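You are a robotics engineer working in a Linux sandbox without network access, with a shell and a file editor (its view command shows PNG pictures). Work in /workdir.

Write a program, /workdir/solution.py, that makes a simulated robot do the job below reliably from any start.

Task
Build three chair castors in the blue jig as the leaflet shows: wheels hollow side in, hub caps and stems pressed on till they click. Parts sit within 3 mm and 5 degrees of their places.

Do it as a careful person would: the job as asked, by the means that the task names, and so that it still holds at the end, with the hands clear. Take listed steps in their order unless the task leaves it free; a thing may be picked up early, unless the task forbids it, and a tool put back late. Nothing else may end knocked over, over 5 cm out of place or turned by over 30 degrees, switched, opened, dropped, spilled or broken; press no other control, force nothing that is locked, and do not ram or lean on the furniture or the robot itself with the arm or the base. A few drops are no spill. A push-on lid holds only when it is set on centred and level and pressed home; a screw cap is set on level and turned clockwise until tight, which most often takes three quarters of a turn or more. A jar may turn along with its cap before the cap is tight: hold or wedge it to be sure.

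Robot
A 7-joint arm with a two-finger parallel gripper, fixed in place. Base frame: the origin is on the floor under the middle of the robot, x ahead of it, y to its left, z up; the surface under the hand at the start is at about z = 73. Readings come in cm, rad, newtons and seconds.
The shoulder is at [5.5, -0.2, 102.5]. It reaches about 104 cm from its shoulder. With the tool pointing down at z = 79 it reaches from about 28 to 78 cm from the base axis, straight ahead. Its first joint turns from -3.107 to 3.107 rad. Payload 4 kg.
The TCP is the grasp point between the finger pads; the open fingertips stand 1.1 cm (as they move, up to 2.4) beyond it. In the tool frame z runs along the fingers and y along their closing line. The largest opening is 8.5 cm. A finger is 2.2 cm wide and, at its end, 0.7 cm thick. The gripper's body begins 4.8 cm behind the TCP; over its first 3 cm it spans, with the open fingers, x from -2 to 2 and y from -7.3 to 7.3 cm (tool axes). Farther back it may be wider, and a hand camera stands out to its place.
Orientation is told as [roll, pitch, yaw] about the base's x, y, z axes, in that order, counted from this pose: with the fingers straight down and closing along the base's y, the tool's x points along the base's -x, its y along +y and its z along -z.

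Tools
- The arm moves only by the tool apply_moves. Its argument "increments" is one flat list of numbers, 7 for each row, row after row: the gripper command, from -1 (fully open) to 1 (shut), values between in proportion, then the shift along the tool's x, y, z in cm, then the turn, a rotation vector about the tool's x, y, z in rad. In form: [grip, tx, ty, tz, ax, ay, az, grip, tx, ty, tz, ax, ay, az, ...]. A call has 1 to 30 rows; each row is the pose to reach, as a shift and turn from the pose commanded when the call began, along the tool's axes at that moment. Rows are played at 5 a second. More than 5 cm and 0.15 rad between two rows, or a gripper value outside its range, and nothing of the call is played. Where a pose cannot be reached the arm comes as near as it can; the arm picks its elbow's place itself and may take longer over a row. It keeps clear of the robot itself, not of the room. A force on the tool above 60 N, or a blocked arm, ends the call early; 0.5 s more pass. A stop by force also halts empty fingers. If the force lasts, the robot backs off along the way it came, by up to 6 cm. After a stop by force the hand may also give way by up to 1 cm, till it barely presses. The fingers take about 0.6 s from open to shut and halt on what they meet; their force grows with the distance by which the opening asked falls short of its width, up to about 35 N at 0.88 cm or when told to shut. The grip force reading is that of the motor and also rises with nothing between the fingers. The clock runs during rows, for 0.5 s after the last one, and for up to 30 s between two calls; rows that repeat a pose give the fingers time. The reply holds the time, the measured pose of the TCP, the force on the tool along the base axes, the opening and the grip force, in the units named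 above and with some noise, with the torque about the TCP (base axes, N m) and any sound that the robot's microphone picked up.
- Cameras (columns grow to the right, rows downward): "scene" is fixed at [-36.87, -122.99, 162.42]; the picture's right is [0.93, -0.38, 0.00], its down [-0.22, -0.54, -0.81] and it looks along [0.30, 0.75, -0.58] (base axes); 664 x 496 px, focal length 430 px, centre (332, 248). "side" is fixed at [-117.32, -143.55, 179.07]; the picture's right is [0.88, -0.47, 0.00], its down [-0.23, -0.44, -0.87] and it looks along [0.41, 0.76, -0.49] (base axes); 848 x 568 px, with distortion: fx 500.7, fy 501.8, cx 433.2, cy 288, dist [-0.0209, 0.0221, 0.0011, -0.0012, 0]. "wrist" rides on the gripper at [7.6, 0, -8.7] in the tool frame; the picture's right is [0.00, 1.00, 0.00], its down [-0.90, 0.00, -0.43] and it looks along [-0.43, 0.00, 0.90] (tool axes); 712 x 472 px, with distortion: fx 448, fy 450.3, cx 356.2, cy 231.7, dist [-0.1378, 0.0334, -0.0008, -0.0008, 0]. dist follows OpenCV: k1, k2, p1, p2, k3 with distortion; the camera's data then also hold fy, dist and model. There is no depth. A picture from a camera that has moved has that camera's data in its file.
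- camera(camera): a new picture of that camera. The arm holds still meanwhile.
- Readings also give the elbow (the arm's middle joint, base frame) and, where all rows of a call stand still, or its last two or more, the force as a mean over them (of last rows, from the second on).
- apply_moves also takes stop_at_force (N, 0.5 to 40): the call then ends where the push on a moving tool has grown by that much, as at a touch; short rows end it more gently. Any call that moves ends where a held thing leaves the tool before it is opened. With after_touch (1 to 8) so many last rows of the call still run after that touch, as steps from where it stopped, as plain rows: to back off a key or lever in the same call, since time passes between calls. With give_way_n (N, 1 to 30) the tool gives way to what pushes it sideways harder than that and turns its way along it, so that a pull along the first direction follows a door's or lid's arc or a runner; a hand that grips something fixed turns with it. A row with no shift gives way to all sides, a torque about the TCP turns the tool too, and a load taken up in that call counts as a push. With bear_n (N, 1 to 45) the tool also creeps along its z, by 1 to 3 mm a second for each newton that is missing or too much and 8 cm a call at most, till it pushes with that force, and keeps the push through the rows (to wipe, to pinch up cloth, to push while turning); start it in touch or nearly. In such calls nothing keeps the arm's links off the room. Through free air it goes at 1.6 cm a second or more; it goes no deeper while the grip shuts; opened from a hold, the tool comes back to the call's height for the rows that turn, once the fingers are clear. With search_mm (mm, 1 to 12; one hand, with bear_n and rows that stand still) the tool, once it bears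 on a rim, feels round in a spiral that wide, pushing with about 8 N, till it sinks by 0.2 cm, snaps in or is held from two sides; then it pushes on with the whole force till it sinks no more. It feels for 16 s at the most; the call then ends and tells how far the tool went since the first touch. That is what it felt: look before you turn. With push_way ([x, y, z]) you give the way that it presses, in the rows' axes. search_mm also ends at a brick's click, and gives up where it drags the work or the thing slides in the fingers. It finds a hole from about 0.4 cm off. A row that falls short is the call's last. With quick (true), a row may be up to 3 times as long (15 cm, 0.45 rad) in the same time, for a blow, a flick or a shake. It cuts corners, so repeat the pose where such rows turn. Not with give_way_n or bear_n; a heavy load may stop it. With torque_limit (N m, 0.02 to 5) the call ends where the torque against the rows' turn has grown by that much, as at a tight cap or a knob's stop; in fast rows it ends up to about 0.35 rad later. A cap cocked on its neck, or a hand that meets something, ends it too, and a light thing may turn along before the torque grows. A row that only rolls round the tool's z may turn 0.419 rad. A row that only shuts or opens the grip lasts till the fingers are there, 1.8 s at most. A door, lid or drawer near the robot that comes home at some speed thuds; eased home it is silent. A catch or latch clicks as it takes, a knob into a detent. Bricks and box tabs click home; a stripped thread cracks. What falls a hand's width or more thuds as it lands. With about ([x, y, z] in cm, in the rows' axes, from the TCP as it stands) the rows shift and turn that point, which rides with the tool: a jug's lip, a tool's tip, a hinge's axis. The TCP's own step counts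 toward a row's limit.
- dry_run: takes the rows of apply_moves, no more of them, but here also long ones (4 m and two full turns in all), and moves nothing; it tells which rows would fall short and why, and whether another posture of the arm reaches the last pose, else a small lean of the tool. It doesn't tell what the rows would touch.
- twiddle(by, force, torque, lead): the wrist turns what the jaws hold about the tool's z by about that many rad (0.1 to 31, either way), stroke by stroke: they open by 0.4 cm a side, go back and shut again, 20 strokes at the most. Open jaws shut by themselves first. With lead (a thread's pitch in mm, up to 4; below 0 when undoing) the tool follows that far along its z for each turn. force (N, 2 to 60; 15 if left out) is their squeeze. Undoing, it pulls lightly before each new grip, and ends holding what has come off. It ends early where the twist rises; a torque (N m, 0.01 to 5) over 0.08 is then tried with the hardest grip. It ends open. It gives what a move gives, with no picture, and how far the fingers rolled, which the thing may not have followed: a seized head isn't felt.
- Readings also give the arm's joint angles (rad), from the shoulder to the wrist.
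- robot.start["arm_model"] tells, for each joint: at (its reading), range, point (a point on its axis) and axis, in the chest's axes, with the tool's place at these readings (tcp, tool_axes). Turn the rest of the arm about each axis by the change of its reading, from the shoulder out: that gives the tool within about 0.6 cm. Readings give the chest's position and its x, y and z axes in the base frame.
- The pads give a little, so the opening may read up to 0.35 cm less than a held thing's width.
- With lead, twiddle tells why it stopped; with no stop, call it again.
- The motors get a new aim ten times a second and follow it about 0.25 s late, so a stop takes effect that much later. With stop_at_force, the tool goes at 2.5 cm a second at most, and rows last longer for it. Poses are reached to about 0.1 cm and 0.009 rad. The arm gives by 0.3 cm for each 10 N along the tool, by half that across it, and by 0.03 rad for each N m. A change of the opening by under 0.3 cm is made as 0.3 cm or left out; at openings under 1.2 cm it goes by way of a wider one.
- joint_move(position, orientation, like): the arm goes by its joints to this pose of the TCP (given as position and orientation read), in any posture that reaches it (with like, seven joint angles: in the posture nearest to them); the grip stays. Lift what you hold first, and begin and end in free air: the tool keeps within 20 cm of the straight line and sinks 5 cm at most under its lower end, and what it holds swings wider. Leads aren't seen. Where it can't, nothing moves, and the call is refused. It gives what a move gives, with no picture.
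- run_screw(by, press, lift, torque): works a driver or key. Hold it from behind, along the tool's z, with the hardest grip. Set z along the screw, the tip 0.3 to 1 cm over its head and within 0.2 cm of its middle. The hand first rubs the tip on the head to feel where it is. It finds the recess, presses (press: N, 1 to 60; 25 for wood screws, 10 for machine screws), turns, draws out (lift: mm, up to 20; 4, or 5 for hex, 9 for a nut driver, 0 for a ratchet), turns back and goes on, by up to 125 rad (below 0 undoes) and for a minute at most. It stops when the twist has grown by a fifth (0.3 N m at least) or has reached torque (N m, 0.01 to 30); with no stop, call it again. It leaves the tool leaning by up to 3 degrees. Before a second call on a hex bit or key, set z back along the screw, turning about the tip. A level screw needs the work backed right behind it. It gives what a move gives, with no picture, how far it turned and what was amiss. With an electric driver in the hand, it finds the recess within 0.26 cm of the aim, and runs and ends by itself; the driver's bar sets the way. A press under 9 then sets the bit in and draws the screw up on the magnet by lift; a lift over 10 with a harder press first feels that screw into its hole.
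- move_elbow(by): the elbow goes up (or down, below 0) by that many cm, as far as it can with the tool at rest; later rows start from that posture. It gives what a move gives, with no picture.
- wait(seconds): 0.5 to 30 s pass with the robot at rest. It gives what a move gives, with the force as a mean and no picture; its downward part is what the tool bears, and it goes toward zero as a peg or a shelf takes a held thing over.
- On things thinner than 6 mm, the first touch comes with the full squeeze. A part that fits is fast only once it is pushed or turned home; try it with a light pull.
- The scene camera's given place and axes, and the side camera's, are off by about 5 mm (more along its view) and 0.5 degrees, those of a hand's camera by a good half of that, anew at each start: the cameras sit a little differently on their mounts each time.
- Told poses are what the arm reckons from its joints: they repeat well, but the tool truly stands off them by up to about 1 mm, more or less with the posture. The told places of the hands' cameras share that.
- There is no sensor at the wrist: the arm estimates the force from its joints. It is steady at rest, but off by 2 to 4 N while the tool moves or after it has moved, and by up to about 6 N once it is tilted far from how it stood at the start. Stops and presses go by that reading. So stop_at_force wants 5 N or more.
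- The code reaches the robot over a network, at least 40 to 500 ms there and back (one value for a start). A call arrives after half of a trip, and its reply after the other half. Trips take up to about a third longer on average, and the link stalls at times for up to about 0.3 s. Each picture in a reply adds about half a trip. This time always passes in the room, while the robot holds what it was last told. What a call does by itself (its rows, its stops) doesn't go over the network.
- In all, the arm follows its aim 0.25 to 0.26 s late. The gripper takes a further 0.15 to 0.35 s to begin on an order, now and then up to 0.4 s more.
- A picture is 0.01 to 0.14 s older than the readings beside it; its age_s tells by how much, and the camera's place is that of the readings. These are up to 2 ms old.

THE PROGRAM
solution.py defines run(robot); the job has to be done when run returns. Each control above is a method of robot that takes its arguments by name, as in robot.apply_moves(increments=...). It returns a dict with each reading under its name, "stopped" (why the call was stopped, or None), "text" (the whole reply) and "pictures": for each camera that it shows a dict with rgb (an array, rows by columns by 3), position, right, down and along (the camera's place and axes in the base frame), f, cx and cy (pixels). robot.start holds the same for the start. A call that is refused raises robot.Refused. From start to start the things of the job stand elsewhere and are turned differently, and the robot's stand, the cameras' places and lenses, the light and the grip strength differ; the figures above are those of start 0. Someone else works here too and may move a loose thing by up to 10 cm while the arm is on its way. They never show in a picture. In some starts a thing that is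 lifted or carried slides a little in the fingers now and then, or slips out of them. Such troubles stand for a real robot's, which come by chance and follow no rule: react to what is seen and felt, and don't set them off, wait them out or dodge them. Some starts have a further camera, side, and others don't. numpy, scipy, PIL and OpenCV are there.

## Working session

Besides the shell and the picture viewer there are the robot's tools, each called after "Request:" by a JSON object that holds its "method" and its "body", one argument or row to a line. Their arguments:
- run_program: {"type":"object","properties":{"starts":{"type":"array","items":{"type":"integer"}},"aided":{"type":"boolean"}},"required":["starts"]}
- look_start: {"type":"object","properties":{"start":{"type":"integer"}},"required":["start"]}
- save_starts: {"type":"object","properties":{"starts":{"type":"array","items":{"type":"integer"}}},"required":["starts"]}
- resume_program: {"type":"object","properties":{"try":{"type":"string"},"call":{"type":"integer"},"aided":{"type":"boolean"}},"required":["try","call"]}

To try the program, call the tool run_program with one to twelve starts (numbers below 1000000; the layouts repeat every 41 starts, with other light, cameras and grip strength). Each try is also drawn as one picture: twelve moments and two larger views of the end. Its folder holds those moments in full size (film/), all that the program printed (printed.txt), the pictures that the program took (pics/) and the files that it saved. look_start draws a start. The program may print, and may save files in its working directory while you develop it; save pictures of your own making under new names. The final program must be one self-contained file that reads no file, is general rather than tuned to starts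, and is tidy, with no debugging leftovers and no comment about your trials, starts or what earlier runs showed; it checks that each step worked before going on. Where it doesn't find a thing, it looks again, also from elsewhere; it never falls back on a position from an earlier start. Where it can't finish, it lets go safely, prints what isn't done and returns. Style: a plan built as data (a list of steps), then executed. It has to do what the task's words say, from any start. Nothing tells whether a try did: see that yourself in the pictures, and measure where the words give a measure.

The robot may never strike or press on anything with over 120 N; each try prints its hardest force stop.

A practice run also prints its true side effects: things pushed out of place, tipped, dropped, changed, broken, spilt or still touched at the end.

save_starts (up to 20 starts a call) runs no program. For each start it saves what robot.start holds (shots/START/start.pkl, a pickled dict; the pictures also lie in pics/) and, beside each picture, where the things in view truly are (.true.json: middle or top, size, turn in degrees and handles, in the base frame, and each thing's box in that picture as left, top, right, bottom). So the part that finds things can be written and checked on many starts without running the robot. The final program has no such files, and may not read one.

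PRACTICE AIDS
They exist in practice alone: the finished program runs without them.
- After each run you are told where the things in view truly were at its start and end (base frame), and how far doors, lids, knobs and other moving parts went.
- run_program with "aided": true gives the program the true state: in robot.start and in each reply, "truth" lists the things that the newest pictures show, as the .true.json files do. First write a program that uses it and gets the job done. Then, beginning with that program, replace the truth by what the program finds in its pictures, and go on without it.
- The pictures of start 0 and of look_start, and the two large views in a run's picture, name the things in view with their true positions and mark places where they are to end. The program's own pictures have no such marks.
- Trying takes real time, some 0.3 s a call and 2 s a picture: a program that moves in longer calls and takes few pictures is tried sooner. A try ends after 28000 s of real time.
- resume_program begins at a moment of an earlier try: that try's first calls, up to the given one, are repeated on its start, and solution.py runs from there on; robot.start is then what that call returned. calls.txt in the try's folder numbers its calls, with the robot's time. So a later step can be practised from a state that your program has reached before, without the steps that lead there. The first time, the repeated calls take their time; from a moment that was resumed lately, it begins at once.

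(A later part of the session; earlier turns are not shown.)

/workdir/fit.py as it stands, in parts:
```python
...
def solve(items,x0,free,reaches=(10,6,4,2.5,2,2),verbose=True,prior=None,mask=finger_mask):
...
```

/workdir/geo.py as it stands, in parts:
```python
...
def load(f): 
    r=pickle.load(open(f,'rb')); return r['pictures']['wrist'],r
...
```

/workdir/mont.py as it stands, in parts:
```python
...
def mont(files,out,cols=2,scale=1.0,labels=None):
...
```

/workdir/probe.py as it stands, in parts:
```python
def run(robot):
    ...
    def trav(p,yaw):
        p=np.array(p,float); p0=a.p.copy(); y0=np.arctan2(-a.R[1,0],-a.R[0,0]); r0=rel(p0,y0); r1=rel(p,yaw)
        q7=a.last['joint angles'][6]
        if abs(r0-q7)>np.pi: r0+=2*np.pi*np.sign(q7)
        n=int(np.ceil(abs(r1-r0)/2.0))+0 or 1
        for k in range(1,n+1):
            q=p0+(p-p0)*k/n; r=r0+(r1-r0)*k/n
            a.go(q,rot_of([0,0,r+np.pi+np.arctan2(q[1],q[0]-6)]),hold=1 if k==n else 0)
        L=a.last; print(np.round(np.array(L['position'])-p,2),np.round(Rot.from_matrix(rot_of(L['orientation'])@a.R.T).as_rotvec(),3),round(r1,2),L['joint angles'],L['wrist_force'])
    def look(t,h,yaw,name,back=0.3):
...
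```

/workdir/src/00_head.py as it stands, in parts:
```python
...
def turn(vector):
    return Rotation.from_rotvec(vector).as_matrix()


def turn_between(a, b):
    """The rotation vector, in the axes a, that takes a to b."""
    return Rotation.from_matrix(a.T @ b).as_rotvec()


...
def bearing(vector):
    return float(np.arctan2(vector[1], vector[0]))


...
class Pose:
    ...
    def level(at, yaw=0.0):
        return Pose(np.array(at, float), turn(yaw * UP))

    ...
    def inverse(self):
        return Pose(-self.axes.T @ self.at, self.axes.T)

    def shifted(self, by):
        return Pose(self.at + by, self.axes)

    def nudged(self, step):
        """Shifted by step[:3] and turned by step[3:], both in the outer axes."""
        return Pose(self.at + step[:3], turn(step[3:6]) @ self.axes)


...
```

View /workdir/v/a.png

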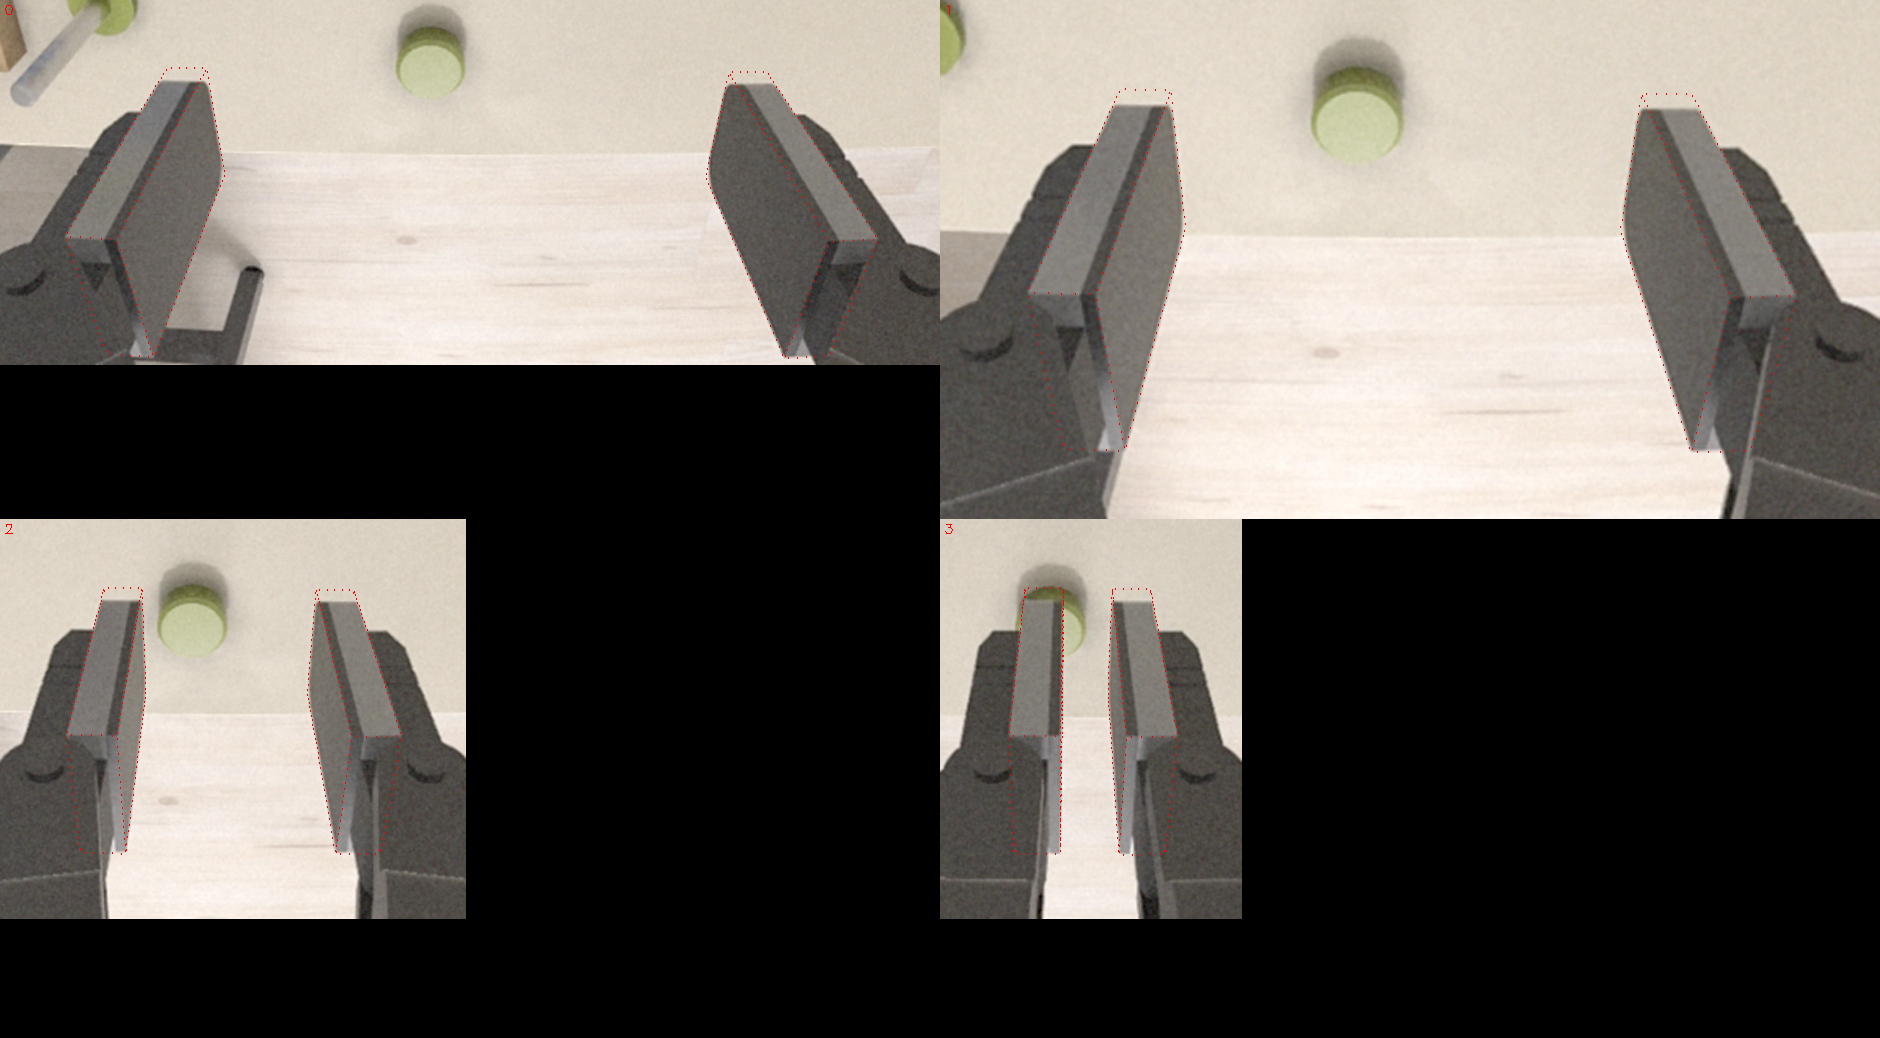

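```bash
cd /workdir; cat > src/10_shapes.py <<'E'
# ------------------------------------------------------------------ shapes
# A model is a list of shapes. A shape gives points on the edges that a camera
# may see (with their tangents), tells which points it hides from that camera,
# and how far points are from it.

EDGE_SPACING = 0.15
SKIN = 0.02
ALONG_X = turn([0, PI / 2, 0])


def join(pieces):
    return tuple(np.concatenate(column) for column in zip(*pieces))


def line_points(a, b):
    length = np.linalg.norm(b - a)
    count = max(2, int(length / EDGE_SPACING))
    share = (np.arange(count)[:, None] + 0.5) / count
    return a + share * (b - a), np.tile((b - a) / length, (count, 1))


def arc_points(radius, z, span=(0, 2 * PI)):
    count = max(24, int(radius * (span[1] - span[0]) / EDGE_SPACING))
    angle = span[0] + (np.arange(count) + 0.5) / count * (span[1] - span[0])
    cos, sin = np.cos(angle), np.sin(angle)
    return np.stack([radius * cos, radius * sin, 0 * cos + z], 1), np.stack([-sin, cos, 0 * cos], 1)


class Shape:
    solid = False

    def __init__(self, at, axes, drawn):
        self.frame = Pose(np.array(at, float), np.eye(3) if axes is None else axes)
        self.inward = self.frame.inverse()
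        self.drawn = drawn

    def edges(self, eye):
        points, tangents = self.own_edges(self.inward(eye))
        return self.frame(points), tangents @ self.frame.axes.T

    def hides(self, points, eye):
        start = self.inward(points)
        way = self.inward(eye) - start
        enter, leave = self.crossing(start, np.where(np.abs(way) < 1e-9, 1e-9, way))
        return (leave > enter) & (leave > 0) & (enter < 1)

    def distance(self, points):
        beyond = self.beyond(self.inward(points))
        return np.linalg.norm(np.maximum(beyond, 0), axis=1) + np.minimum(beyond.max(1), 0)


class Line(Shape):
    def __init__(self, a, b):
        super().__init__((0, 0, 0), None, True)
        self.ends = np.array([a, b], float)

    def own_edges(self, eye):
        return line_points(*self.ends)


class Arc(Shape):
    def __init__(self, radius, at, axes=None, span=(0, 2 * PI)):
        super().__init__(at, axes, True)
        self.radius, self.span = radius, span

    def own_edges(self, eye):
        return arc_points(self.radius, 0, self.span)


class Box(Shape):
    solid = True

    def __init__(self, xs, ys, zs, axes=None, drawn=True):
        super().__init__((0, 0, 0), axes, drawn)
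        self.low, self.high = np.sort(np.array([xs, ys, zs], float), 1).T

    def own_edges(self, eye):
        corners = [np.where([n & 1, n & 2, n & 4], self.high, self.low) for n in range(8)]
        return join(line_points(corners[n], corners[n | bit])
                    for n in range(8) for bit in (1, 2, 4) if not n & bit)

    def crossing(self, start, way):
        a, b = (self.low + SKIN - start) / way, (self.high - SKIN - start) / way
        return np.minimum(a, b).max(1), np.maximum(a, b).min(1)

    def beyond(self, points):
        return np.maximum(self.low - points, points - self.high)


class Rod(Shape):
    solid = True

    def __init__(self, radius, ends, at=(0, 0, 0), axes=None, drawn=True):
        super().__init__(at, axes, drawn)
        self.radius, self.ends = radius, ends

    def own_edges(self, eye):
        pieces = [arc_points(self.radius, z) for z in self.ends]
        spread = np.arccos(min(1.0, self.radius / max(np.hypot(*eye[:2]), 1e-9)))
        for angle in (bearing(eye) - spread, bearing(eye) + spread):
            flank = self.radius * np.array([np.cos(angle), np.sin(angle), 0])
            pieces.append(line_points(flank + self.ends[0] * UP, flank + self.ends[1] * UP))
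        return join(pieces)

    def crossing(self, start, way):
        a = (self.ends[0] + SKIN - start[:, 2]) / way[:, 2]
        b = (self.ends[1] - SKIN - start[:, 2]) / way[:, 2]
        square = (way[:, :2] ** 2).sum(1)
        middle = -(start[:, :2] * way[:, :2]).sum(1) / square
        outside = ((start[:, :2] ** 2).sum(1) - (self.radius - SKIN) ** 2) / square
        half = np.sqrt(np.maximum(middle ** 2 - outside, 0))
        return np.maximum(np.minimum(a, b), middle - half), np.minimum(np.maximum(a, b), middle + half)

    def beyond(self, points):
        return np.stack([np.hypot(points[:, 0], points[:, 1]) - self.radius,
                         np.maximum(self.ends[0] - points[:, 2], points[:, 2] - self.ends[1])], 1)


Thing = namedtuple("Thing", "model pose")


def hidden(points, eye, things):
    mask = np.zeros(len(points), bool)
    for model, pose in things:
        inward = pose.inverse()
        own_points, own_eye = inward(points), inward(eye)
        for shape in model:
            if shape.solid:
                mask |= shape.hides(own_points, own_eye)
    return mask


def clearance(points, things):
    return min((shape.distance(pose.inverse()(points)).min()
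                for model, pose in things for shape in model if shape.solid), default=np.inf)


E
cat > src/20_models.py <<'E'
# ------------------------------------------------------------------ models
# The jig's origin is the middle pocket, level with the plate's top; x points
# from the cradles to the pockets. A part's origin is on its axis, at its
# underside; a stem's is on its axis at the front of its collar.

PLATE = 1.2
STATIONS = (-8.5, 0.0, 8.5)
SOCKET = np.array([-5.25, -1.9, 1.04])
AXLE_LENGTH = 6.0
STEM_PIN = 1.8


def jig_model():
    shapes = [Box((-5.56, 3.6), (-13.5, 12.5), (-PLATE, 0))]
    for y in STATIONS:
        cradle = y + SOCKET[1]
        shapes += [Arc(1.225, (0, y, 0)),
                   Box((-5.27, -3.82), (cradle - 1.2, cradle + 1.2), (-0.1, 1.3)),
                   Box((-5.27, -3.82), (cradle - 1.59, cradle - 1.11), (-0.1, 2.155)),
                   Box((-5.27, -3.82), (cradle + 1.11, cradle + 1.59), (-0.1, 2.155))]
    return shapes


def body_model():
    hood = np.radians([135, 255])
    shapes = [Rod(2.38, (0.47, 1.6)), Rod(0.89, (0, 2.08)), Arc(0.42, (0, 0, 2.08)),
              Box((SOCKET[0], -2.98), (-2.93, -0.87), (0, 2.08)), Arc(0.465, SOCKET, ALONG_X),
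              Arc(2.83, (0, 0, 2.08), span=hood), Arc(3.1, (0, 0, 2.08), span=hood),
              Arc(3.1, (0, 0, 0), span=hood)]
    return shapes + [Box((2.84, 3.06), (-0.4, 0.4), (0, 2.08), turn(angle * UP), drawn=False)
                     for angle in np.linspace(hood[0] + 0.13, hood[1] - 0.13, 8)]


JIG = jig_model()
BODY = body_model()
AXLE = [Rod(1.2, (0, 0.5)), Rod(0.4, (0.5, AXLE_LENGTH - 0.1))]
WHEEL_HOLLOW_UP = [Rod(2.68, (0.03, 1.72)), Arc(2.22, (0, 0, 1.75)), Arc(0.43, (0, 0, 1.25), span=(0, 2 * PI))]
WHEEL_HOLLOW_DOWN = [Rod(2.68, (0.03, 1.72)), Arc(0.44, (0, 0, 1.75))]
CAP = [Rod(1.19, (0, 0.9))]
STEM = [Rod(0.45, (0, STEM_PIN - 0.03), axes=ALONG_X), Rod(0.8, (-0.32, 0), axes=ALONG_X),
        Rod(0.55, (-2.5, -0.32), axes=ALONG_X)]

FULL_OPENING = 8.515
PAD_HALF_WIDTH = 1.1
PAD_THICKNESS = 0.655
PAD_LENGTH = 3.75


def fingertip(opening):
    """How far the fingertips stand beyond the TCP: each finger swings on a link."""
    return 1.1 + np.sqrt(5.715 ** 2 - (3.65 - (FULL_OPENING - opening) / 2) ** 2) - 4.398


def finger_solids(opening, margin=0.0):
    """The pads and the links behind them, in the tool's axes."""
    tip, inner = fingertip(opening), opening / 2
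    layers = [(PAD_HALF_WIDTH, 0.7, 0.0, PAD_LENGTH), (0.8, 1.45, 0.7, PAD_LENGTH),
              (1.4, 2.3, 3.0, 5.0), (1.9, 3.1, 4.2, 7.5)]
    return [Box((-wide - margin, wide + margin), (side * (inner - margin), side * (inner + thick + margin)),
                (tip - top, tip - bottom + margin), drawn=False)
            for side in (-1, 1) for wide, thick, bottom, top in layers]


def pad_outline():
    """The edges of the open pads that the hand camera sees best."""
    tip, wide = fingertip(FULL_OPENING), PAD_HALF_WIDTH
    lines = []
    for side in (-1, 1):
        inner, outer = side * FULL_OPENING / 2, side * (FULL_OPENING / 2 + PAD_THICKNESS)
        lines += [Line((-wide, inner, tip - 0.5), (-wide, inner, tip - 3.2)),
                  Line((wide, outer, tip - 0.5), (wide, outer, tip - 3.6)),
                  Line((-0.7, inner, tip - 0.05), (0.7, inner, tip - 0.05)),
                  Line((wide, inner, tip - 0.29), (wide, outer, tip - 0.29))]
    return lines


E
cat > src/30_vision.py <<'E'
# ------------------------------------------------------------------ vision

CAMERA_ON_TOOL = Pose(np.array([7.635, 0.0, -8.81]),
                      np.array([[0, -0.9026, -0.4305], [1, 0, 0], [0, -0.4305, 0.9026]]))
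NO_MOUNT_ERROR = Pose(np.zeros(3), np.eye(3))


class View:
    """A picture and where it was taken from."""

    def __init__(self, picture, mount=NO_MOUNT_ERROR, opening=None):
        self.rgb = np.ascontiguousarray(picture["rgb"])
        self.focal = np.array([picture["f"], picture.get("fy", picture["f"])])
        self.centre = np.array([picture["cx"], picture["cy"]])
        self.lens = np.array(picture.get("dist", np.zeros(5)), float)
        u, _, v = np.linalg.svd(np.stack([picture[axis] for axis in ("right", "down", "along")], 1))
        self.told = Pose(np.array(picture["position"], float), u @ v)
        self.camera = self.told @ mount
        self.tool = self.told @ CAMERA_ON_TOOL.inverse()
        self.fingers = [] if opening is None else [Thing(finger_solids(opening, 0.08), self.tool)]
        self.tones = cv2.GaussianBlur(16 * np.sqrt(self.rgb.astype(np.float32)), (0, 0), 0.6)

    def project(self, seen):
        """Pixels of points given in the camera's axes; far off for those outside its view."""
        depth = np.maximum(seen[..., 2], 1e-3)
        x, y = seen[..., 0] / depth, seen[..., 1] / depth
        k1, k2, p1, p2, k3 = self.lens
        r2 = np.minimum(x * x + y * y, 2.0)
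        radial = 1 + r2 * (k1 + r2 * (k2 + r2 * k3))
        bent = np.stack([x * radial + 2 * p1 * x * y + p2 * (r2 + 2 * x * x),
                         y * radial + p1 * (r2 + 2 * y * y) + 2 * p2 * x * y], -1)
        return np.where(r2[..., None] < 2.0, self.centre + self.focal * bent, -1e3)

    def pixels(self, points):
        return self.project(self.camera.inverse()(points))

    def inside(self, pixels, border=4):
        return ((pixels > border) & (pixels < np.array(self.rgb.shape[1::-1]) - 1 - border)).all(-1)

    def shows(self, points, things=()):
        return self.inside(self.pixels(points)) & ~hidden(points, self.camera.at, [*self.fingers, *things])

    def colours(self, points):
        """The colours at a grid or a row of points."""
        pixels = self.pixels(points).astype(np.float32)
        grid = pixels if pixels.ndim == 3 else pixels[None]
        found = cv2.remap(self.rgb, grid[..., 0], grid[..., 1], cv2.INTER_LINEAR)
        return found.reshape(points.shape).astype(np.float32) + 4

    def nearest_edges(self, pixels, normals, reach):
        """For each pixel, the offset along its normal to the likeliest edge, and that edge's contrast."""
        steps = np.arange(-reach - 1.5, reach + 1.6, 0.5)
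        across = pixels[:, None] + steps[None, :, None] * normals[:, None]
        profile = 0
        for aside in (-1.5, 0, 1.5):
            spots = (across + aside * (normals[:, ::-1] * [-1, 1])[:, None]).astype(np.float32)
            profile = profile + cv2.remap(self.tones, spots[..., 0], spots[..., 1], cv2.INTER_CUBIC,
                                          borderMode=cv2.BORDER_REPLICATE) / 3
        slope = np.linalg.norm(profile[:, 2:] - profile[:, :-2], axis=2)
        before, here, after, steps = slope[:, :-2], slope[:, 1:-1], slope[:, 2:], steps[2:-2]
        peaks = here * ((here > before) & (here >= after))
        best = np.arange(len(pixels)), (peaks * np.exp(-0.5 * (steps / (0.6 * reach)) ** 2)).argmax(1)
        bend = np.minimum(before[best] - 2 * here[best] + after[best], -1e-6)
        return steps[best[1]] + np.clip(0.25 * (before[best] - after[best]) / bend, -0.3, 0.3), peaks[best]


# A model in a picture: place(x) is its pose in the base frame and camera(x)
# the camera's, for the unknowns x; the things in front may hide some of it.
Sighting = namedtuple("Sighting", "view model place camera in_front")
Fit = namedtuple("Fit", "pose support shown")


def visible_edges(sighting, x):
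    """The model's edge points in view, with their pixels and normals, and their share of those that face it."""
    view, model, place, camera, in_front = sighting
    pose, camera = place(x), camera(x)
    eye = pose.inverse()(camera.at)
    points, tangents = join(shape.edges(eye) for shape in model if shape.drawn)
    facing = ~hidden(points, eye, [Thing(model, NO_MOUNT_ERROR)])
    seen = camera.inverse() @ pose
    pixels = view.project(seen(points))
    along = view.project(seen(points + 0.01 * tangents)) - pixels
    length = np.linalg.norm(along, axis=1)
    keep = facing & view.inside(pixels) & (length > 0.03) & ~hidden(pose(points), camera.at, in_front)
    normals = along[keep, ::-1] * [-1, 1] / length[keep, None]
    return points[keep], pixels[keep], normals, keep.sum() / max(facing.sum(), 1)


def fit_edges(sightings, spread, reaches):
    """Moves the unknowns, each expected within its spread of zero, until the models' edges lie on the pictures'.

    Returns them, the share of the edge points that the pictures bear out, and the share that is in view.
    """
    spread = np.asarray(spread, float)
    free = np.flatnonzero(spread)
    x = np.zeros(len(spread))
    for reach in reaches:
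        misses, slopes, weights, shown = [], [], [], []
        for sighting in sightings:
            points, pixels, normals, share = visible_edges(sighting, x)
            shown.append(share)
            if len(points) < 8:
                continue
            offsets, contrast = sighting.view.nearest_edges(pixels, normals, reach)
            moved = [sighting.view.project((sighting.camera(y).inverse() @ sighting.place(y))(points))
                     for y in x + 1e-4 * np.eye(len(x))[free]]
            slopes.append(np.stack([((p - pixels) * normals).sum(1) / 1e-4 for p in moved], 1))
            misses.append(-offsets)
            weights.append(np.clip((contrast - 4) / 12, 0, 1))
        if not misses:
            return x, 0.0, 0.0
        miss, slope, weight = map(np.concatenate, (misses, slopes, weights))
        stiffness, step = 1 / spread[free] ** 2, np.zeros(len(free))
        for sharpness in (1, 1, 1, 2, 2, 2):
            trust = weight / (1 + ((miss + slope @ step) / (0.25 * reach)) ** 2) ** sharpness
            step = -np.linalg.solve(slope.T @ (trust[:, None] * slope) + np.diag(stiffness),
                                    slope.T @ (trust * miss) + stiffness * x[free])
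        x[free] += step
    support = np.mean((np.abs(miss + slope @ step) < 1.0) * np.minimum(3 * weight, 1))
    return x, float(support), float(np.mean(shown))


ON_TABLE = (0.5, 0.5, 0, 0, 0, 0)
TURNING_ON_TABLE = (0.5, 0.5, 0, 0, 0, 0.2)
WIDE_SEARCH = (12, 8, 5, 3, 2)
FINE_SEARCH = (5, 3, 2, 2)


def locate(views, model, guess, spread, reaches=FINE_SEARCH, in_front=()):
    """The model's pose near the guess; spread is for shifts along and turns about the guess's own axes."""
    def place(x):
        return guess @ NO_MOUNT_ERROR.nudged(x)

    sightings = [Sighting(view, model, place, lambda x, view=view: view.camera, [*view.fingers, *in_front])
                 for view in views]
    x, support, shown = fit_edges(sightings, spread, reaches)
    return Fit(place(x), support, shown)


def calibrate(views, jig):
    """How the hand camera sits on its mount, and the jig's pose, from views of the jig past the open fingers."""
    def mount(x):
        return NO_MOUNT_ERROR.nudged(x[:6])

    def place(x):
        return jig.nudged(x[6:])

    sightings = []
    for view in views:
        def camera(x, view=view):
            return view.told @ mount(x)

        sightings += [Sighting(view, JIG, place, camera, view.fingers),
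                      Sighting(view, pad_outline(), lambda x, view=view: view.tool, camera, [])]
    spread = (0.3, 0.3, 0.3, 0.01, 0.01, 0.01, 1, 1, 1, 0, 0, 0.05)
    x, support, _ = fit_edges(sightings, spread, (24, 18, 14, 10, 6, 4, 3, 2))
    return mount(x), place(x), support


E
cat > dev.py <<'E'
import glob,pickle,numpy as np,cv2,mont
def lib(upto='99'):
    g={}; src=''.join(open(f).read() for f in sorted(glob.glob('src/*.py')) if f[4:6]<=upto); 
    import types,sys; m=types.ModuleType('sol'); sys.modules['sol']=m; exec(compile(src,'sol','exec'),m.__dict__); return m
def pic(f): return pickle.load(open(f,'rb'))['pictures']['wrist']
def draw(S,v,things,maxw=600,pad=25,focus=None,extra=()):
    uvs=[]
    for k,(model,pose) in enumerate(things):
        s=S.Sighting(v,model,lambda x:pose,lambda x:v.camera,[*v.fingers,*extra,*[t for j,t in enumerate(things) if j!=k]])
        uvs.append(S.visible_edges(s,None)[1])
    f=np.vstack(uvs if focus is None else [uvs[i] for i in focus]) if uvs else np.zeros((0,2))
    if len(f)==0 or pad>500: lo,hi=np.array([0,0]),np.array([712,472])
    else: lo=np.maximum(f.min(0)-pad,0).astype(int); hi=np.minimum(f.max(0)+pad,[712,472]).astype(int)
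    sc=min(maxw/(hi[0]-lo[0]),maxw*0.8/(hi[1]-lo[1]))
    im=(255*np.clip(v.rgb[lo[1]:hi[1],lo[0]:hi[0],::-1]/230.,0,1)**0.65).astype(np.uint8)
    im=cv2.resize(im,None,fx=sc,fy=sc,interpolation=cv2.INTER_CUBIC)
    for k,uv in enumerate(uvs):
        for q in np.round((uv-lo+.5)*sc-.5).astype(int):
            if 0<=q[0]<im.shape[1] and 0<=q[1]<im.shape[0]: im[q[1]:q[1]+2,q[0]:q[0]+1]=[(0,0,255),(0,255,255),(255,0,255),(255,255,0)][k%4]
    return im
np.set_printoptions(precision=3,suppress=True,linewidth=170)
E
cat > t_cal.py <<'E'
from dev import *; import re,time
S=lib(); out={}; ims=[]
for s in (0,1,2,4,6,7,8,10,13,15,17,19):
    d=f'runs/005_start{s}'; t=open(d+'/printed.txt').read()
    m=re.search(r'array\(\[(.*?),(.*?)\]\), np.float64\((.*?)\)',t); cx,cy,ja=map(float,m.groups())
    jig=S.Pose.level([cx,cy,74.2],ja); jig=jig.shifted(jig.axes@[1.2,0.5,0])
    V=[S.View(pic(f'{d}/j{k}.pkl'),opening=8.515) for k in range(5)]
    t0=time.time()
    f=S.locate(V[:1],S.JIG,jig,(2,2,0,0,0,.1),(30,20,12,8,4,2))
    mount,jig,sup=S.calibrate(V[1:],f.pose)
    V=[S.View(pic(f'{d}/j{k}.pkl'),mount,8.515) for k in range(5)]
    per=[S.locate([v],S.JIG,jig,(.2,.2,.2,0,0,.02)) for v in V]
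    print(s,round(f.support,2),round(sup,2),jig.at,round(jig.yaw,4),mount.at,S.turn_between(np.eye(3),mount.axes),round(time.time()-t0,1))
    print('    ',*[(p.pose.at-jig.at).round(2) for p in per],[round(p.support,2) for p in per])
    out[s]=(mount.at,mount.axes,jig.at,jig.axes)
    if s in(0,13,7,17): ims.append(draw(S,V[1],[S.Thing(S.JIG,jig),S.Thing(S.pad_outline(),V[1].tool)],900)) 
pickle.dump(out,open('cal.pkl','wb')); mont.mont(ims,'v/a.png',2)
E
python3 t_cal.py
```

```text
0 0.8 0.88 [ 43.515 -30.515  74.23 ] -0.0039 [-0.326  0.118  0.067] [ 0.003  0.003 -0.005] 1.0
     [ 0.08  0.04 -0.02] [-0.01 -0.   -0.  ] [ 0.   -0.02 -0.04] [-0.    0.01 -0.02] [0.01 0.   0.01] [0.81, 0.89, 0.86, 0.88, 0.9]
1 0.78 0.85 [ 33.958 -48.773  74.202] -0.7856 [ 0.118 -0.011  0.266] [-0.001 -0.003 -0.002] 1.0
     [ 0.06  0.01 -0.03] [0.   0.   0.01] [ 0.01  0.   -0.  ] [-0.01 -0.01 -0.02] [-0.   -0.   -0.01] [0.83, 0.84, 0.81, 0.88, 0.87]
2 0.1 0.2 [ 21.155 -57.04   74.224] -0.7632 [-0.062  0.114  0.362] [ 0.002 -0.002 -0.001] 1.1
     [ 0.05  0.07 -0.03] [-0.04  0.05 -0.  ] [-0.02 -0.13  0.14] [-0.11 -0.05 -0.14] [ 0.01 -0.01 -0.01] [0.13, 0.15, 0.25, 0.19, 0.12]
4 0.41 0.5 [ 35.867 -46.895  74.202] -0.7839 [-0.262 -0.144  0.434] [-0.005  0.004  0.003] 1.0
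     [-0.01  0.01 -0.04] [ 0.   -0.    0.01] [ 0.    0.01 -0.  ] [-0.03 -0.03  0.01] [ 0.01 -0.   -0.02] [0.49, 0.4, 0.45, 0.51, 0.51]
6 0.88 0.86 [ 58.526 -20.53   74.215] 0.0011 [0.105 0.116 0.24 ] [ 0.006  0.003 -0.004] 1.0
     [ 0.08 -0.02 -0.06] [-0.01 -0.    0.01] [ 0.01 -0.01 -0.03] [ 0.    0.01 -0.01] [ 0.01  0.   -0.01] [0.9, 0.83, 0.87, 0.87, 0.89]
7 0.74 0.83 [ 58.488 -20.503  74.2  ] 0.0013 [ 0.022  0.054 -0.194] [-0.001  0.002  0.001] 1.0
     [-0.    0.06 -0.02] [-0.   -0.01  0.  ] [ 0.01  0.01 -0.  ] [ 0.    0.01 -0.02] [ 0.01 -0.   -0.01] [0.75, 0.8, 0.76, 0.81, 0.9]
8 0.81 0.88 [ 48.516 -15.537  74.243] -0.0013 [ 0.201  0.092 -0.118] [ 0.005 -0.001  0.004] 0.9
     [ 0.04 -0.   -0.03] [-0.   -0.01  0.01] [ 0.01 -0.   -0.02] [-0.01  0.   -0.05] [ 0.01  0.01 -0.  ] [0.81, 0.89, 0.84, 0.89, 0.86]
10 0.73 0.87 [ 53.514 -25.509  74.061] -0.0077 [ 0.144 -0.153  0.538] [ 0.    -0.008  0.007] 1.0
     [-0.04  0.03  0.01] [0.   0.01 0.02] [-0.01  0.01  0.01] [ 0.04 -0.02 -0.04] [-0.   -0.01 -0.02] [0.92, 0.82, 0.89, 0.9, 0.91]
13 0.67 0.81 [ 30.455 -52.331  74.216] -0.7858 [-0.085 -0.37   0.18 ] [-0.     0.005 -0.002] 1.0
     [ 0.01 -0.02 -0.03] [-0.  0. -0.] [ 0.03  0.01 -0.03] [ 0.   -0.03 -0.03] [-0.01  0.   -0.01] [0.83, 0.77, 0.76, 0.75, 0.88]
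15 0.81 0.9 [ 48.498 -15.455  74.275] 0.0013 [ 0.203 -0.154  0.167] [-0.006  0.003 -0.002] 0.9
     [ 0.02  0.01 -0.02] [ 0.   -0.02  0.01] [ 0.02  0.01 -0.  ] [-0.01  0.01 -0.02] [ 0.01  0.01 -0.01] [0.85, 0.91, 0.87, 0.91, 0.91]
17 0.81 0.8 [ 48.555 -25.445  74.149] -0.0013 [0.246 0.086 0.34 ] [ 0.004  0.003 -0.   ] 1.0
     [ 0.06  0.03 -0.05] [-0.01  0.   -0.01] [ 0.   -0.01 -0.02] [ 0.    0.   -0.01] [-0.    0.    0.01] [0.81, 0.75, 0.79, 0.79, 0.81]
19 0.66 0.85 [ 23.402 -45.326  74.228] -0.7842 [0.303 0.267 0.555] [0.    0.006 0.001] 1.0
     [ 0.04 -0.01 -0.03] [-0. -0.  0.] [ 0.04  0.   -0.01] [-0.01 -0.03 -0.04] [-0.    0.01 -0.01] [0.79, 0.87, 0.83, 0.83, 0.88]
```

View /workdir/v/a.png

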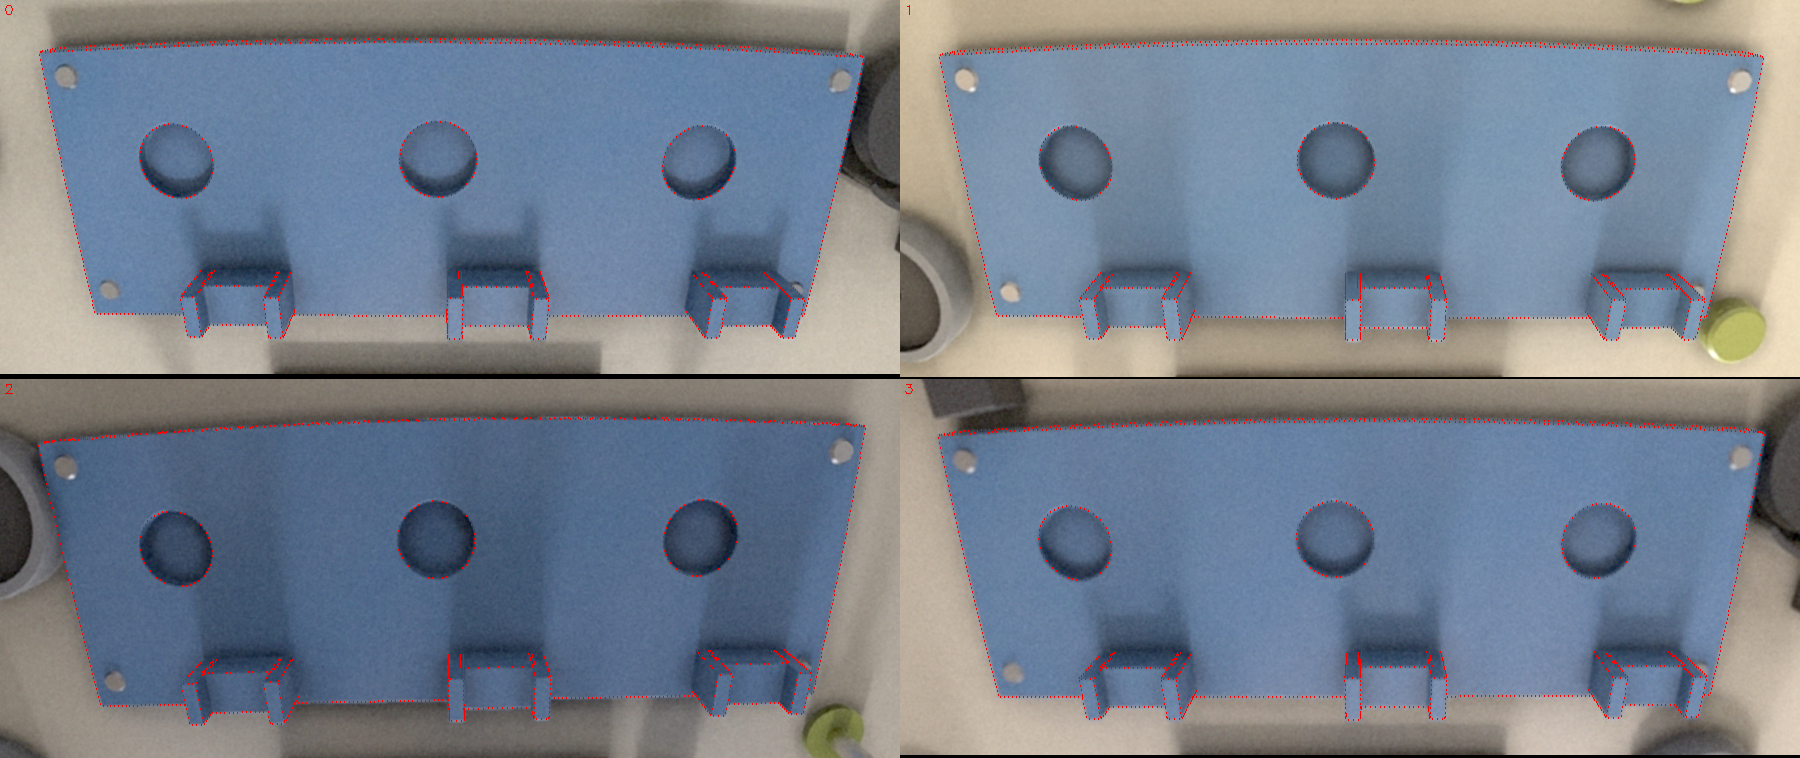

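```bash
cd /workdir; cat > src/40_find.py <<'E'
# ----------------------------------------------------------------- finding

class Map:
    """A level square of the room, cut into cells."""

    def __init__(self, middle, half, cell):
        self.middle, self.half, self.cell = np.array(middle, float), half, cell
        steps = np.arange(-half, half, cell)
        x, y = np.meshgrid(steps, steps)
        self.points = self.middle + np.stack([x, y, 0 * x], -1)

    def place(self, column, row):
        return self.middle + [column * self.cell - self.half, row * self.cell - self.half, 0]

    def read(self, values, points):
        cells = np.round((points[..., :2] - self.middle[:2] + self.half) / self.cell).astype(int)
        cells = np.clip(cells, 0, len(values) - 1)
        return values[cells[..., 1], cells[..., 0]]

    def disc(self, radius):
        size = 2 * int(round(radius / self.cell)) + 1
        return cv2.getStructuringElement(cv2.MORPH_ELLIPSE, (size, size))


def patches(mask, least):
    """The connected patches of a mask with at least so many cells, each as rows of (column, row)."""
    count, labels, stats, _ = cv2.connectedComponentsWithStats(mask.astype(np.uint8))
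    return [np.argwhere(labels == n)[:, ::-1].astype(np.float32)
            for n in range(1, count) if stats[n, cv2.CC_STAT_AREA] >= least]


def jig_guesses(view, height):
    """Poses for the jig from blue patches, each with how badly the patch's size fits."""
    area = Map((0, 0, height), 90, 0.3)
    red, green, blue = cv2.split(view.colours(area.points) + 4)
    guesses = []
    for cells in patches((blue > 1.3 * red) & (blue > 1.07 * green), 40 / area.cell ** 2):
        middle, (width, length), angle = cv2.minAreaRect(cells)
        if width > length:
            width, length, angle = length, width, angle + 90
        misfit = abs(width * area.cell - 9.3) + abs(length * area.cell - 26)
        plate = Pose.level(area.place(*middle), np.radians(angle))
        if plate.axes[:, 0] @ plate.at < 0:
            plate = Pose.level(plate.at, plate.yaw + PI)
        guesses.append((misfit, plate))
    return guesses


def fit_jig(view, plate):
    """The jig's best fit to a blue patch, which may lie either way round."""
    fits = [locate([view], JIG, plate @ Pose.level((0, 0, 0), flip) @ Pose.level((1.0, 0.5, 0)),
                   (1, 1, 1, 0, 0, 0.1), (16, 12, 8, 5, 3, 2)) for flip in (0, PI)]
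    return max(fits, key=lambda fit: fit.support)


E
cat > t_cal.py <<'E'
from dev import *; import re,time
S=lib(); out={}; ims=[]
for s in (0,1,2,4,6,7,8,10,13,15,17,19):
    d=f'runs/005_start{s}'
    names=['j0','j1','j2','j3','j4','s0','s1']
    V=[S.View(pic(f'{d}/{k}.pkl'),opening=8.515) for k in names]
    g=sorted(S.jig_guesses(V[0],74.2),key=lambda g:g[0]); f=S.fit_jig(V[0],g[0][1])
    mount,jig,sup=S.calibrate(V,f.pose)
    V=[S.View(pic(f'{d}/{k}.pkl'),mount,8.515) for k in names]
    per=[S.locate([v],S.JIG,jig,(.2,.2,.2,0,0,.02)) for v in V]
    Vn=[S.View(pic(f'{d}/{k}.pkl'),mount) for k in names]
    pf=S.locate(Vn[1:2],S.pad_outline(),Vn[1].tool,(.1,.1,.1,0,0,.02)); pp=Vn[1].tool.inverse()@pf.pose
    print(s,round(f.support,2),round(sup,2),jig.at,round(jig.yaw,4),mount.at,S.turn_between(np.eye(3),mount.axes),'pad',pp.at,round(pp.yaw,4),round(pf.support,2), 'worst',max(np.abs(p.pose.at-jig.at).max() for p in per[1:5]).round(3))
    out[s]=(mount.at,mount.axes,jig.at,jig.axes)
    if s in(10,19): ims.append(draw(S,Vn[1],[S.Thing(S.pad_outline(),V[1].tool)],1500)) 
pickle.dump(out,open('cal.pkl','wb')); mont.mont(ims,'v/a.png',1)
E
python3 t_cal.py
```

```text
0 0.81 0.81 [ 43.514 -30.508  74.232] 0.0014 [-0.364  0.044  0.07 ] [-0.001  0.006 -0.01 ] pad [0.044 0.006 0.013] -0.0042 0.9 worst 0.023
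1 0.82 0.83 [ 33.963 -48.77   74.209] -0.7836 [ 0.092 -0.031  0.269] [-0.002 -0.001 -0.004] pad [ 0.009  0.    -0.002] 0.0003 0.92 worst 0.025
2 0.93 0.88 [ 23.446 -59.329  74.233] -0.7848 [-0.097  0.116  0.356] [ 0.003  0.001 -0.001] pad [ 0.003 -0.002  0.001] -0.0007 0.92 worst 0.041
4 0.91 0.87 [ 33.959 -48.812  74.186] -0.7851 [-0.244 -0.139  0.43 ] [-0.005  0.003  0.004] pad [ 0.001  0.003 -0.001] 0.0009 0.91 worst 0.021
6 0.89 0.85 [ 58.535 -20.535  74.216] -0.0001 [0.121 0.082 0.244] [ 0.004  0.002 -0.004] pad [ 0.017  0.005 -0.002] 0.0003 0.92 worst 0.035
7 0.75 0.81 [ 58.488 -20.497  74.204] 0.0016 [ 0.012  0.05  -0.193] [-0.001  0.003  0.001] pad [0.003 0.    0.001] 0.0004 0.92 worst 0.02
8 0.8 0.83 [ 48.52  -15.536  74.238] -0.0017 [ 0.204  0.078 -0.119] [ 0.004 -0.001  0.005] pad [ 0.01   0.003 -0.   ] 0.0005 0.92 worst 0.036
10 0.92 0.84 [ 53.504 -25.491  74.098] -0.0006 [ 0.054 -0.128  0.501] [ 0.001 -0.003  0.001] pad [-0.003  0.001 -0.004] 0.0004 0.93 worst 0.042
13 0.83 0.83 [ 30.46  -52.332  74.214] -0.7847 [-0.104 -0.377  0.181] [-0.001  0.006 -0.003] pad [ 0.005 -0.    -0.005] -0.0006 0.9 worst 0.022
15 0.86 0.86 [ 48.501 -15.452  74.276] 0.0006 [ 0.212 -0.164  0.167] [-0.007  0.002 -0.001] pad [ 0.005 -0.002 -0.001] -0.0007 0.9 worst 0.023
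17 0.79 0.78 [ 48.56  -25.442  74.162] 0.0007 [0.215 0.055 0.341] [ 0.002  0.005 -0.002] pad [ 0.015 -0.006 -0.005] -0.0014 0.9 worst 0.034
19 0.78 0.81 [ 23.408 -45.327  74.234] -0.7861 [0.316 0.253 0.558] [-0.001  0.006  0.003] pad [0.003 0.004 0.001] 0.002 0.83 worst 0.043
```

View /workdir/v/a.png

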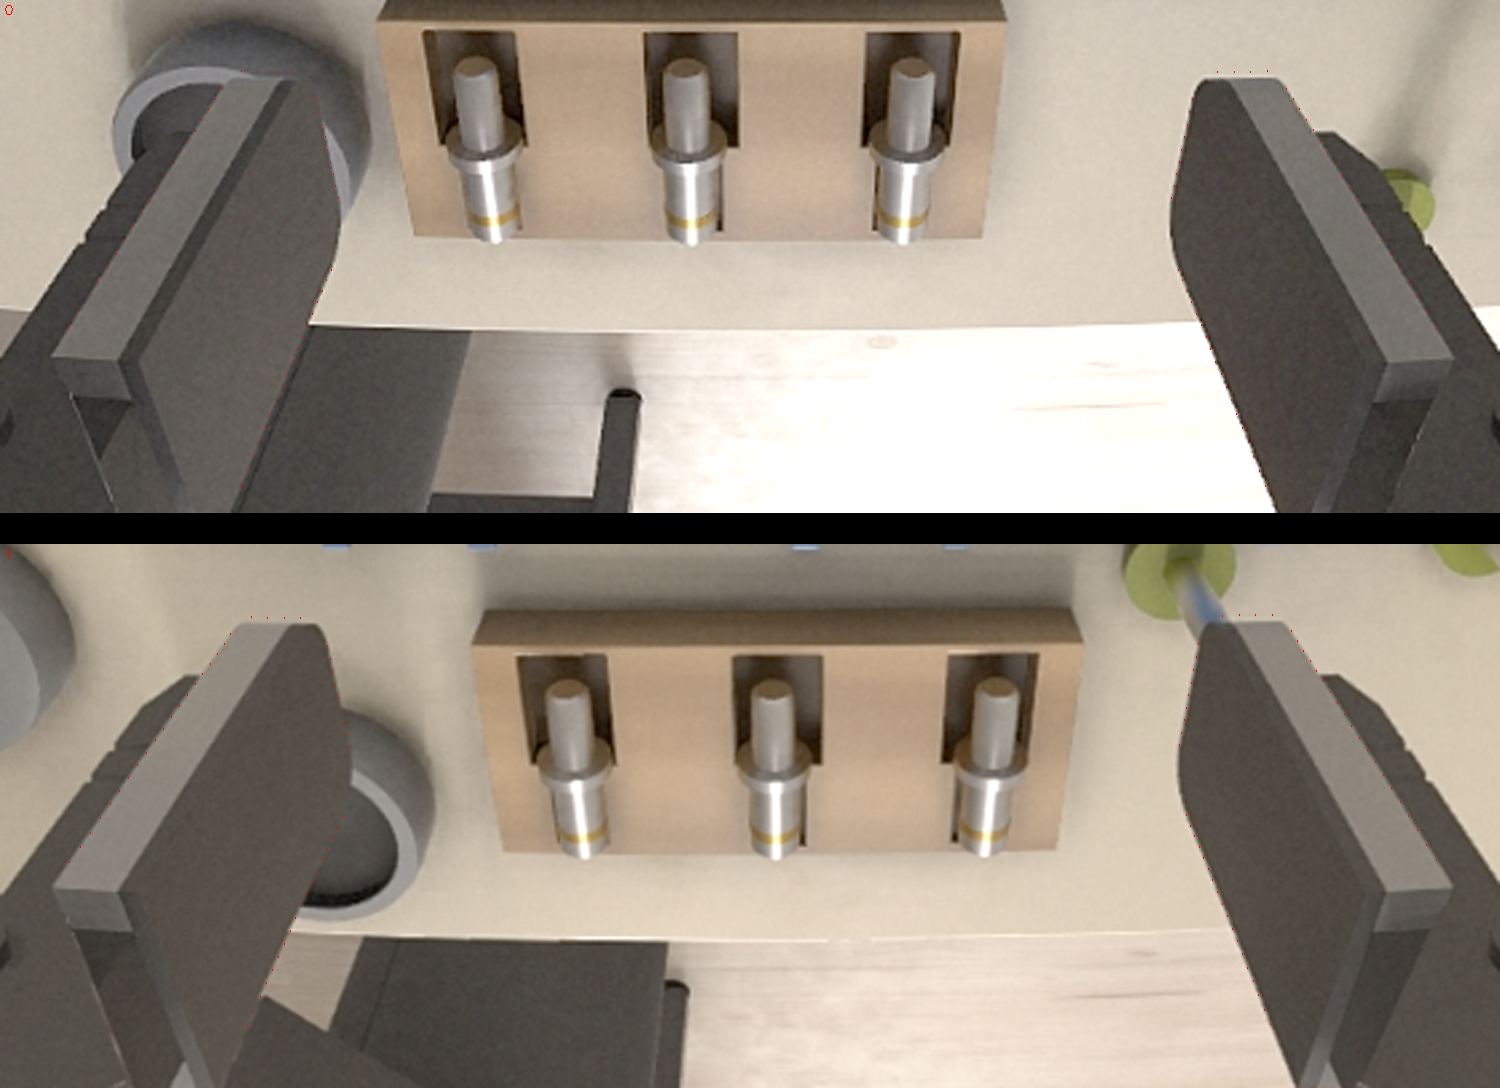

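```bash
cd /workdir; sed -i 's/tip - 0.29/tip - 0.45/g; s/Arc(0.43, (0, 0, 1.25), span=(0, 2 \* PI))/Arc(0.43, (0, 0, 1.25))/' src/20_models.py; python3 t_cal.py | cut -c1-170 | head -3
cat > t_col.py <<'E'
from dev import *
S=lib(); C=pickle.load(open('cal.pkl','rb')); ims=[]
for s,k in ((0,'j0'),(4,'j0'),(7,'j0'),(13,'s1'),(17,'s0'),(10,'j0')):
    m,ma,ja,jx=C[s]; mount=S.Pose(m,ma); jig=S.Pose(ja,jx)
    v=S.View(pic(f'runs/005_start{s}/{k}.pkl'),mount,8.515)
    ring=jig(np.array([[x,y,-1.2] for x in np.arange(-9,9,.5) for y in np.arange(-18,18,.5) if not(-7<x<5 and abs(y)<14)]))
    v0=S.View(pic(f'runs/005_start{s}/j0.pkl'),mount,8.515)
    ref=np.median(v0.colours(ring),0); print(s,ref)
    f=np.log((cv2.GaussianBlur(v.rgb,(0,0),1.2).astype(np.float32)+4)/ref)
    lum=f.mean(2); blue=f[...,2]-f[...,0]; green=f[...,1]-.5*(f[...,0]+f[...,2])
    cm=lambda a,lo,hi: cv2.applyColorMap(np.clip((a-lo)/(hi-lo)*255,0,255).astype(np.uint8),cv2.COLORMAP_JET)
    ims+=[v.rgb[...,::-1],cm(lum,-1.6,.4),cm(blue,-.2,.5),cm(green,-.1,.4)]
mont.mont(ims,'v/a.png',4,.62)
E
python3 t_col.py
```

```text
0 0.81 0.82 [ 43.516 -30.51   74.246] 0.0011 [-0.376  0.078  0.068] [ 0.     0.006 -0.009] pad [ 0.024 -0.001  0.017] -0.0034 0.98 worst 0.034
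1 0.82 0.83 [ 33.963 -48.77   74.212] -0.7837 [ 0.093 -0.027  0.266] [-0.002 -0.002 -0.004] pad [ 0.008 -0.001 -0.003] -0.0003 0.97 worst 0.026
2 0.93 0.88 [ 23.446 -59.329  74.237] -0.7848 [-0.097  0.119  0.353] [ 0.003  0.001 -0.001] pad [ 0.002 -0.001  0.001] -0.0004 0.98 worst 0.041
0 [131. 122. 107.]
4 [117. 104.  82.]
7 [161. 143. 111.]
13 [93. 85. 75.]
17 [123. 111.  95.]
10 [117. 108.  93.]
```

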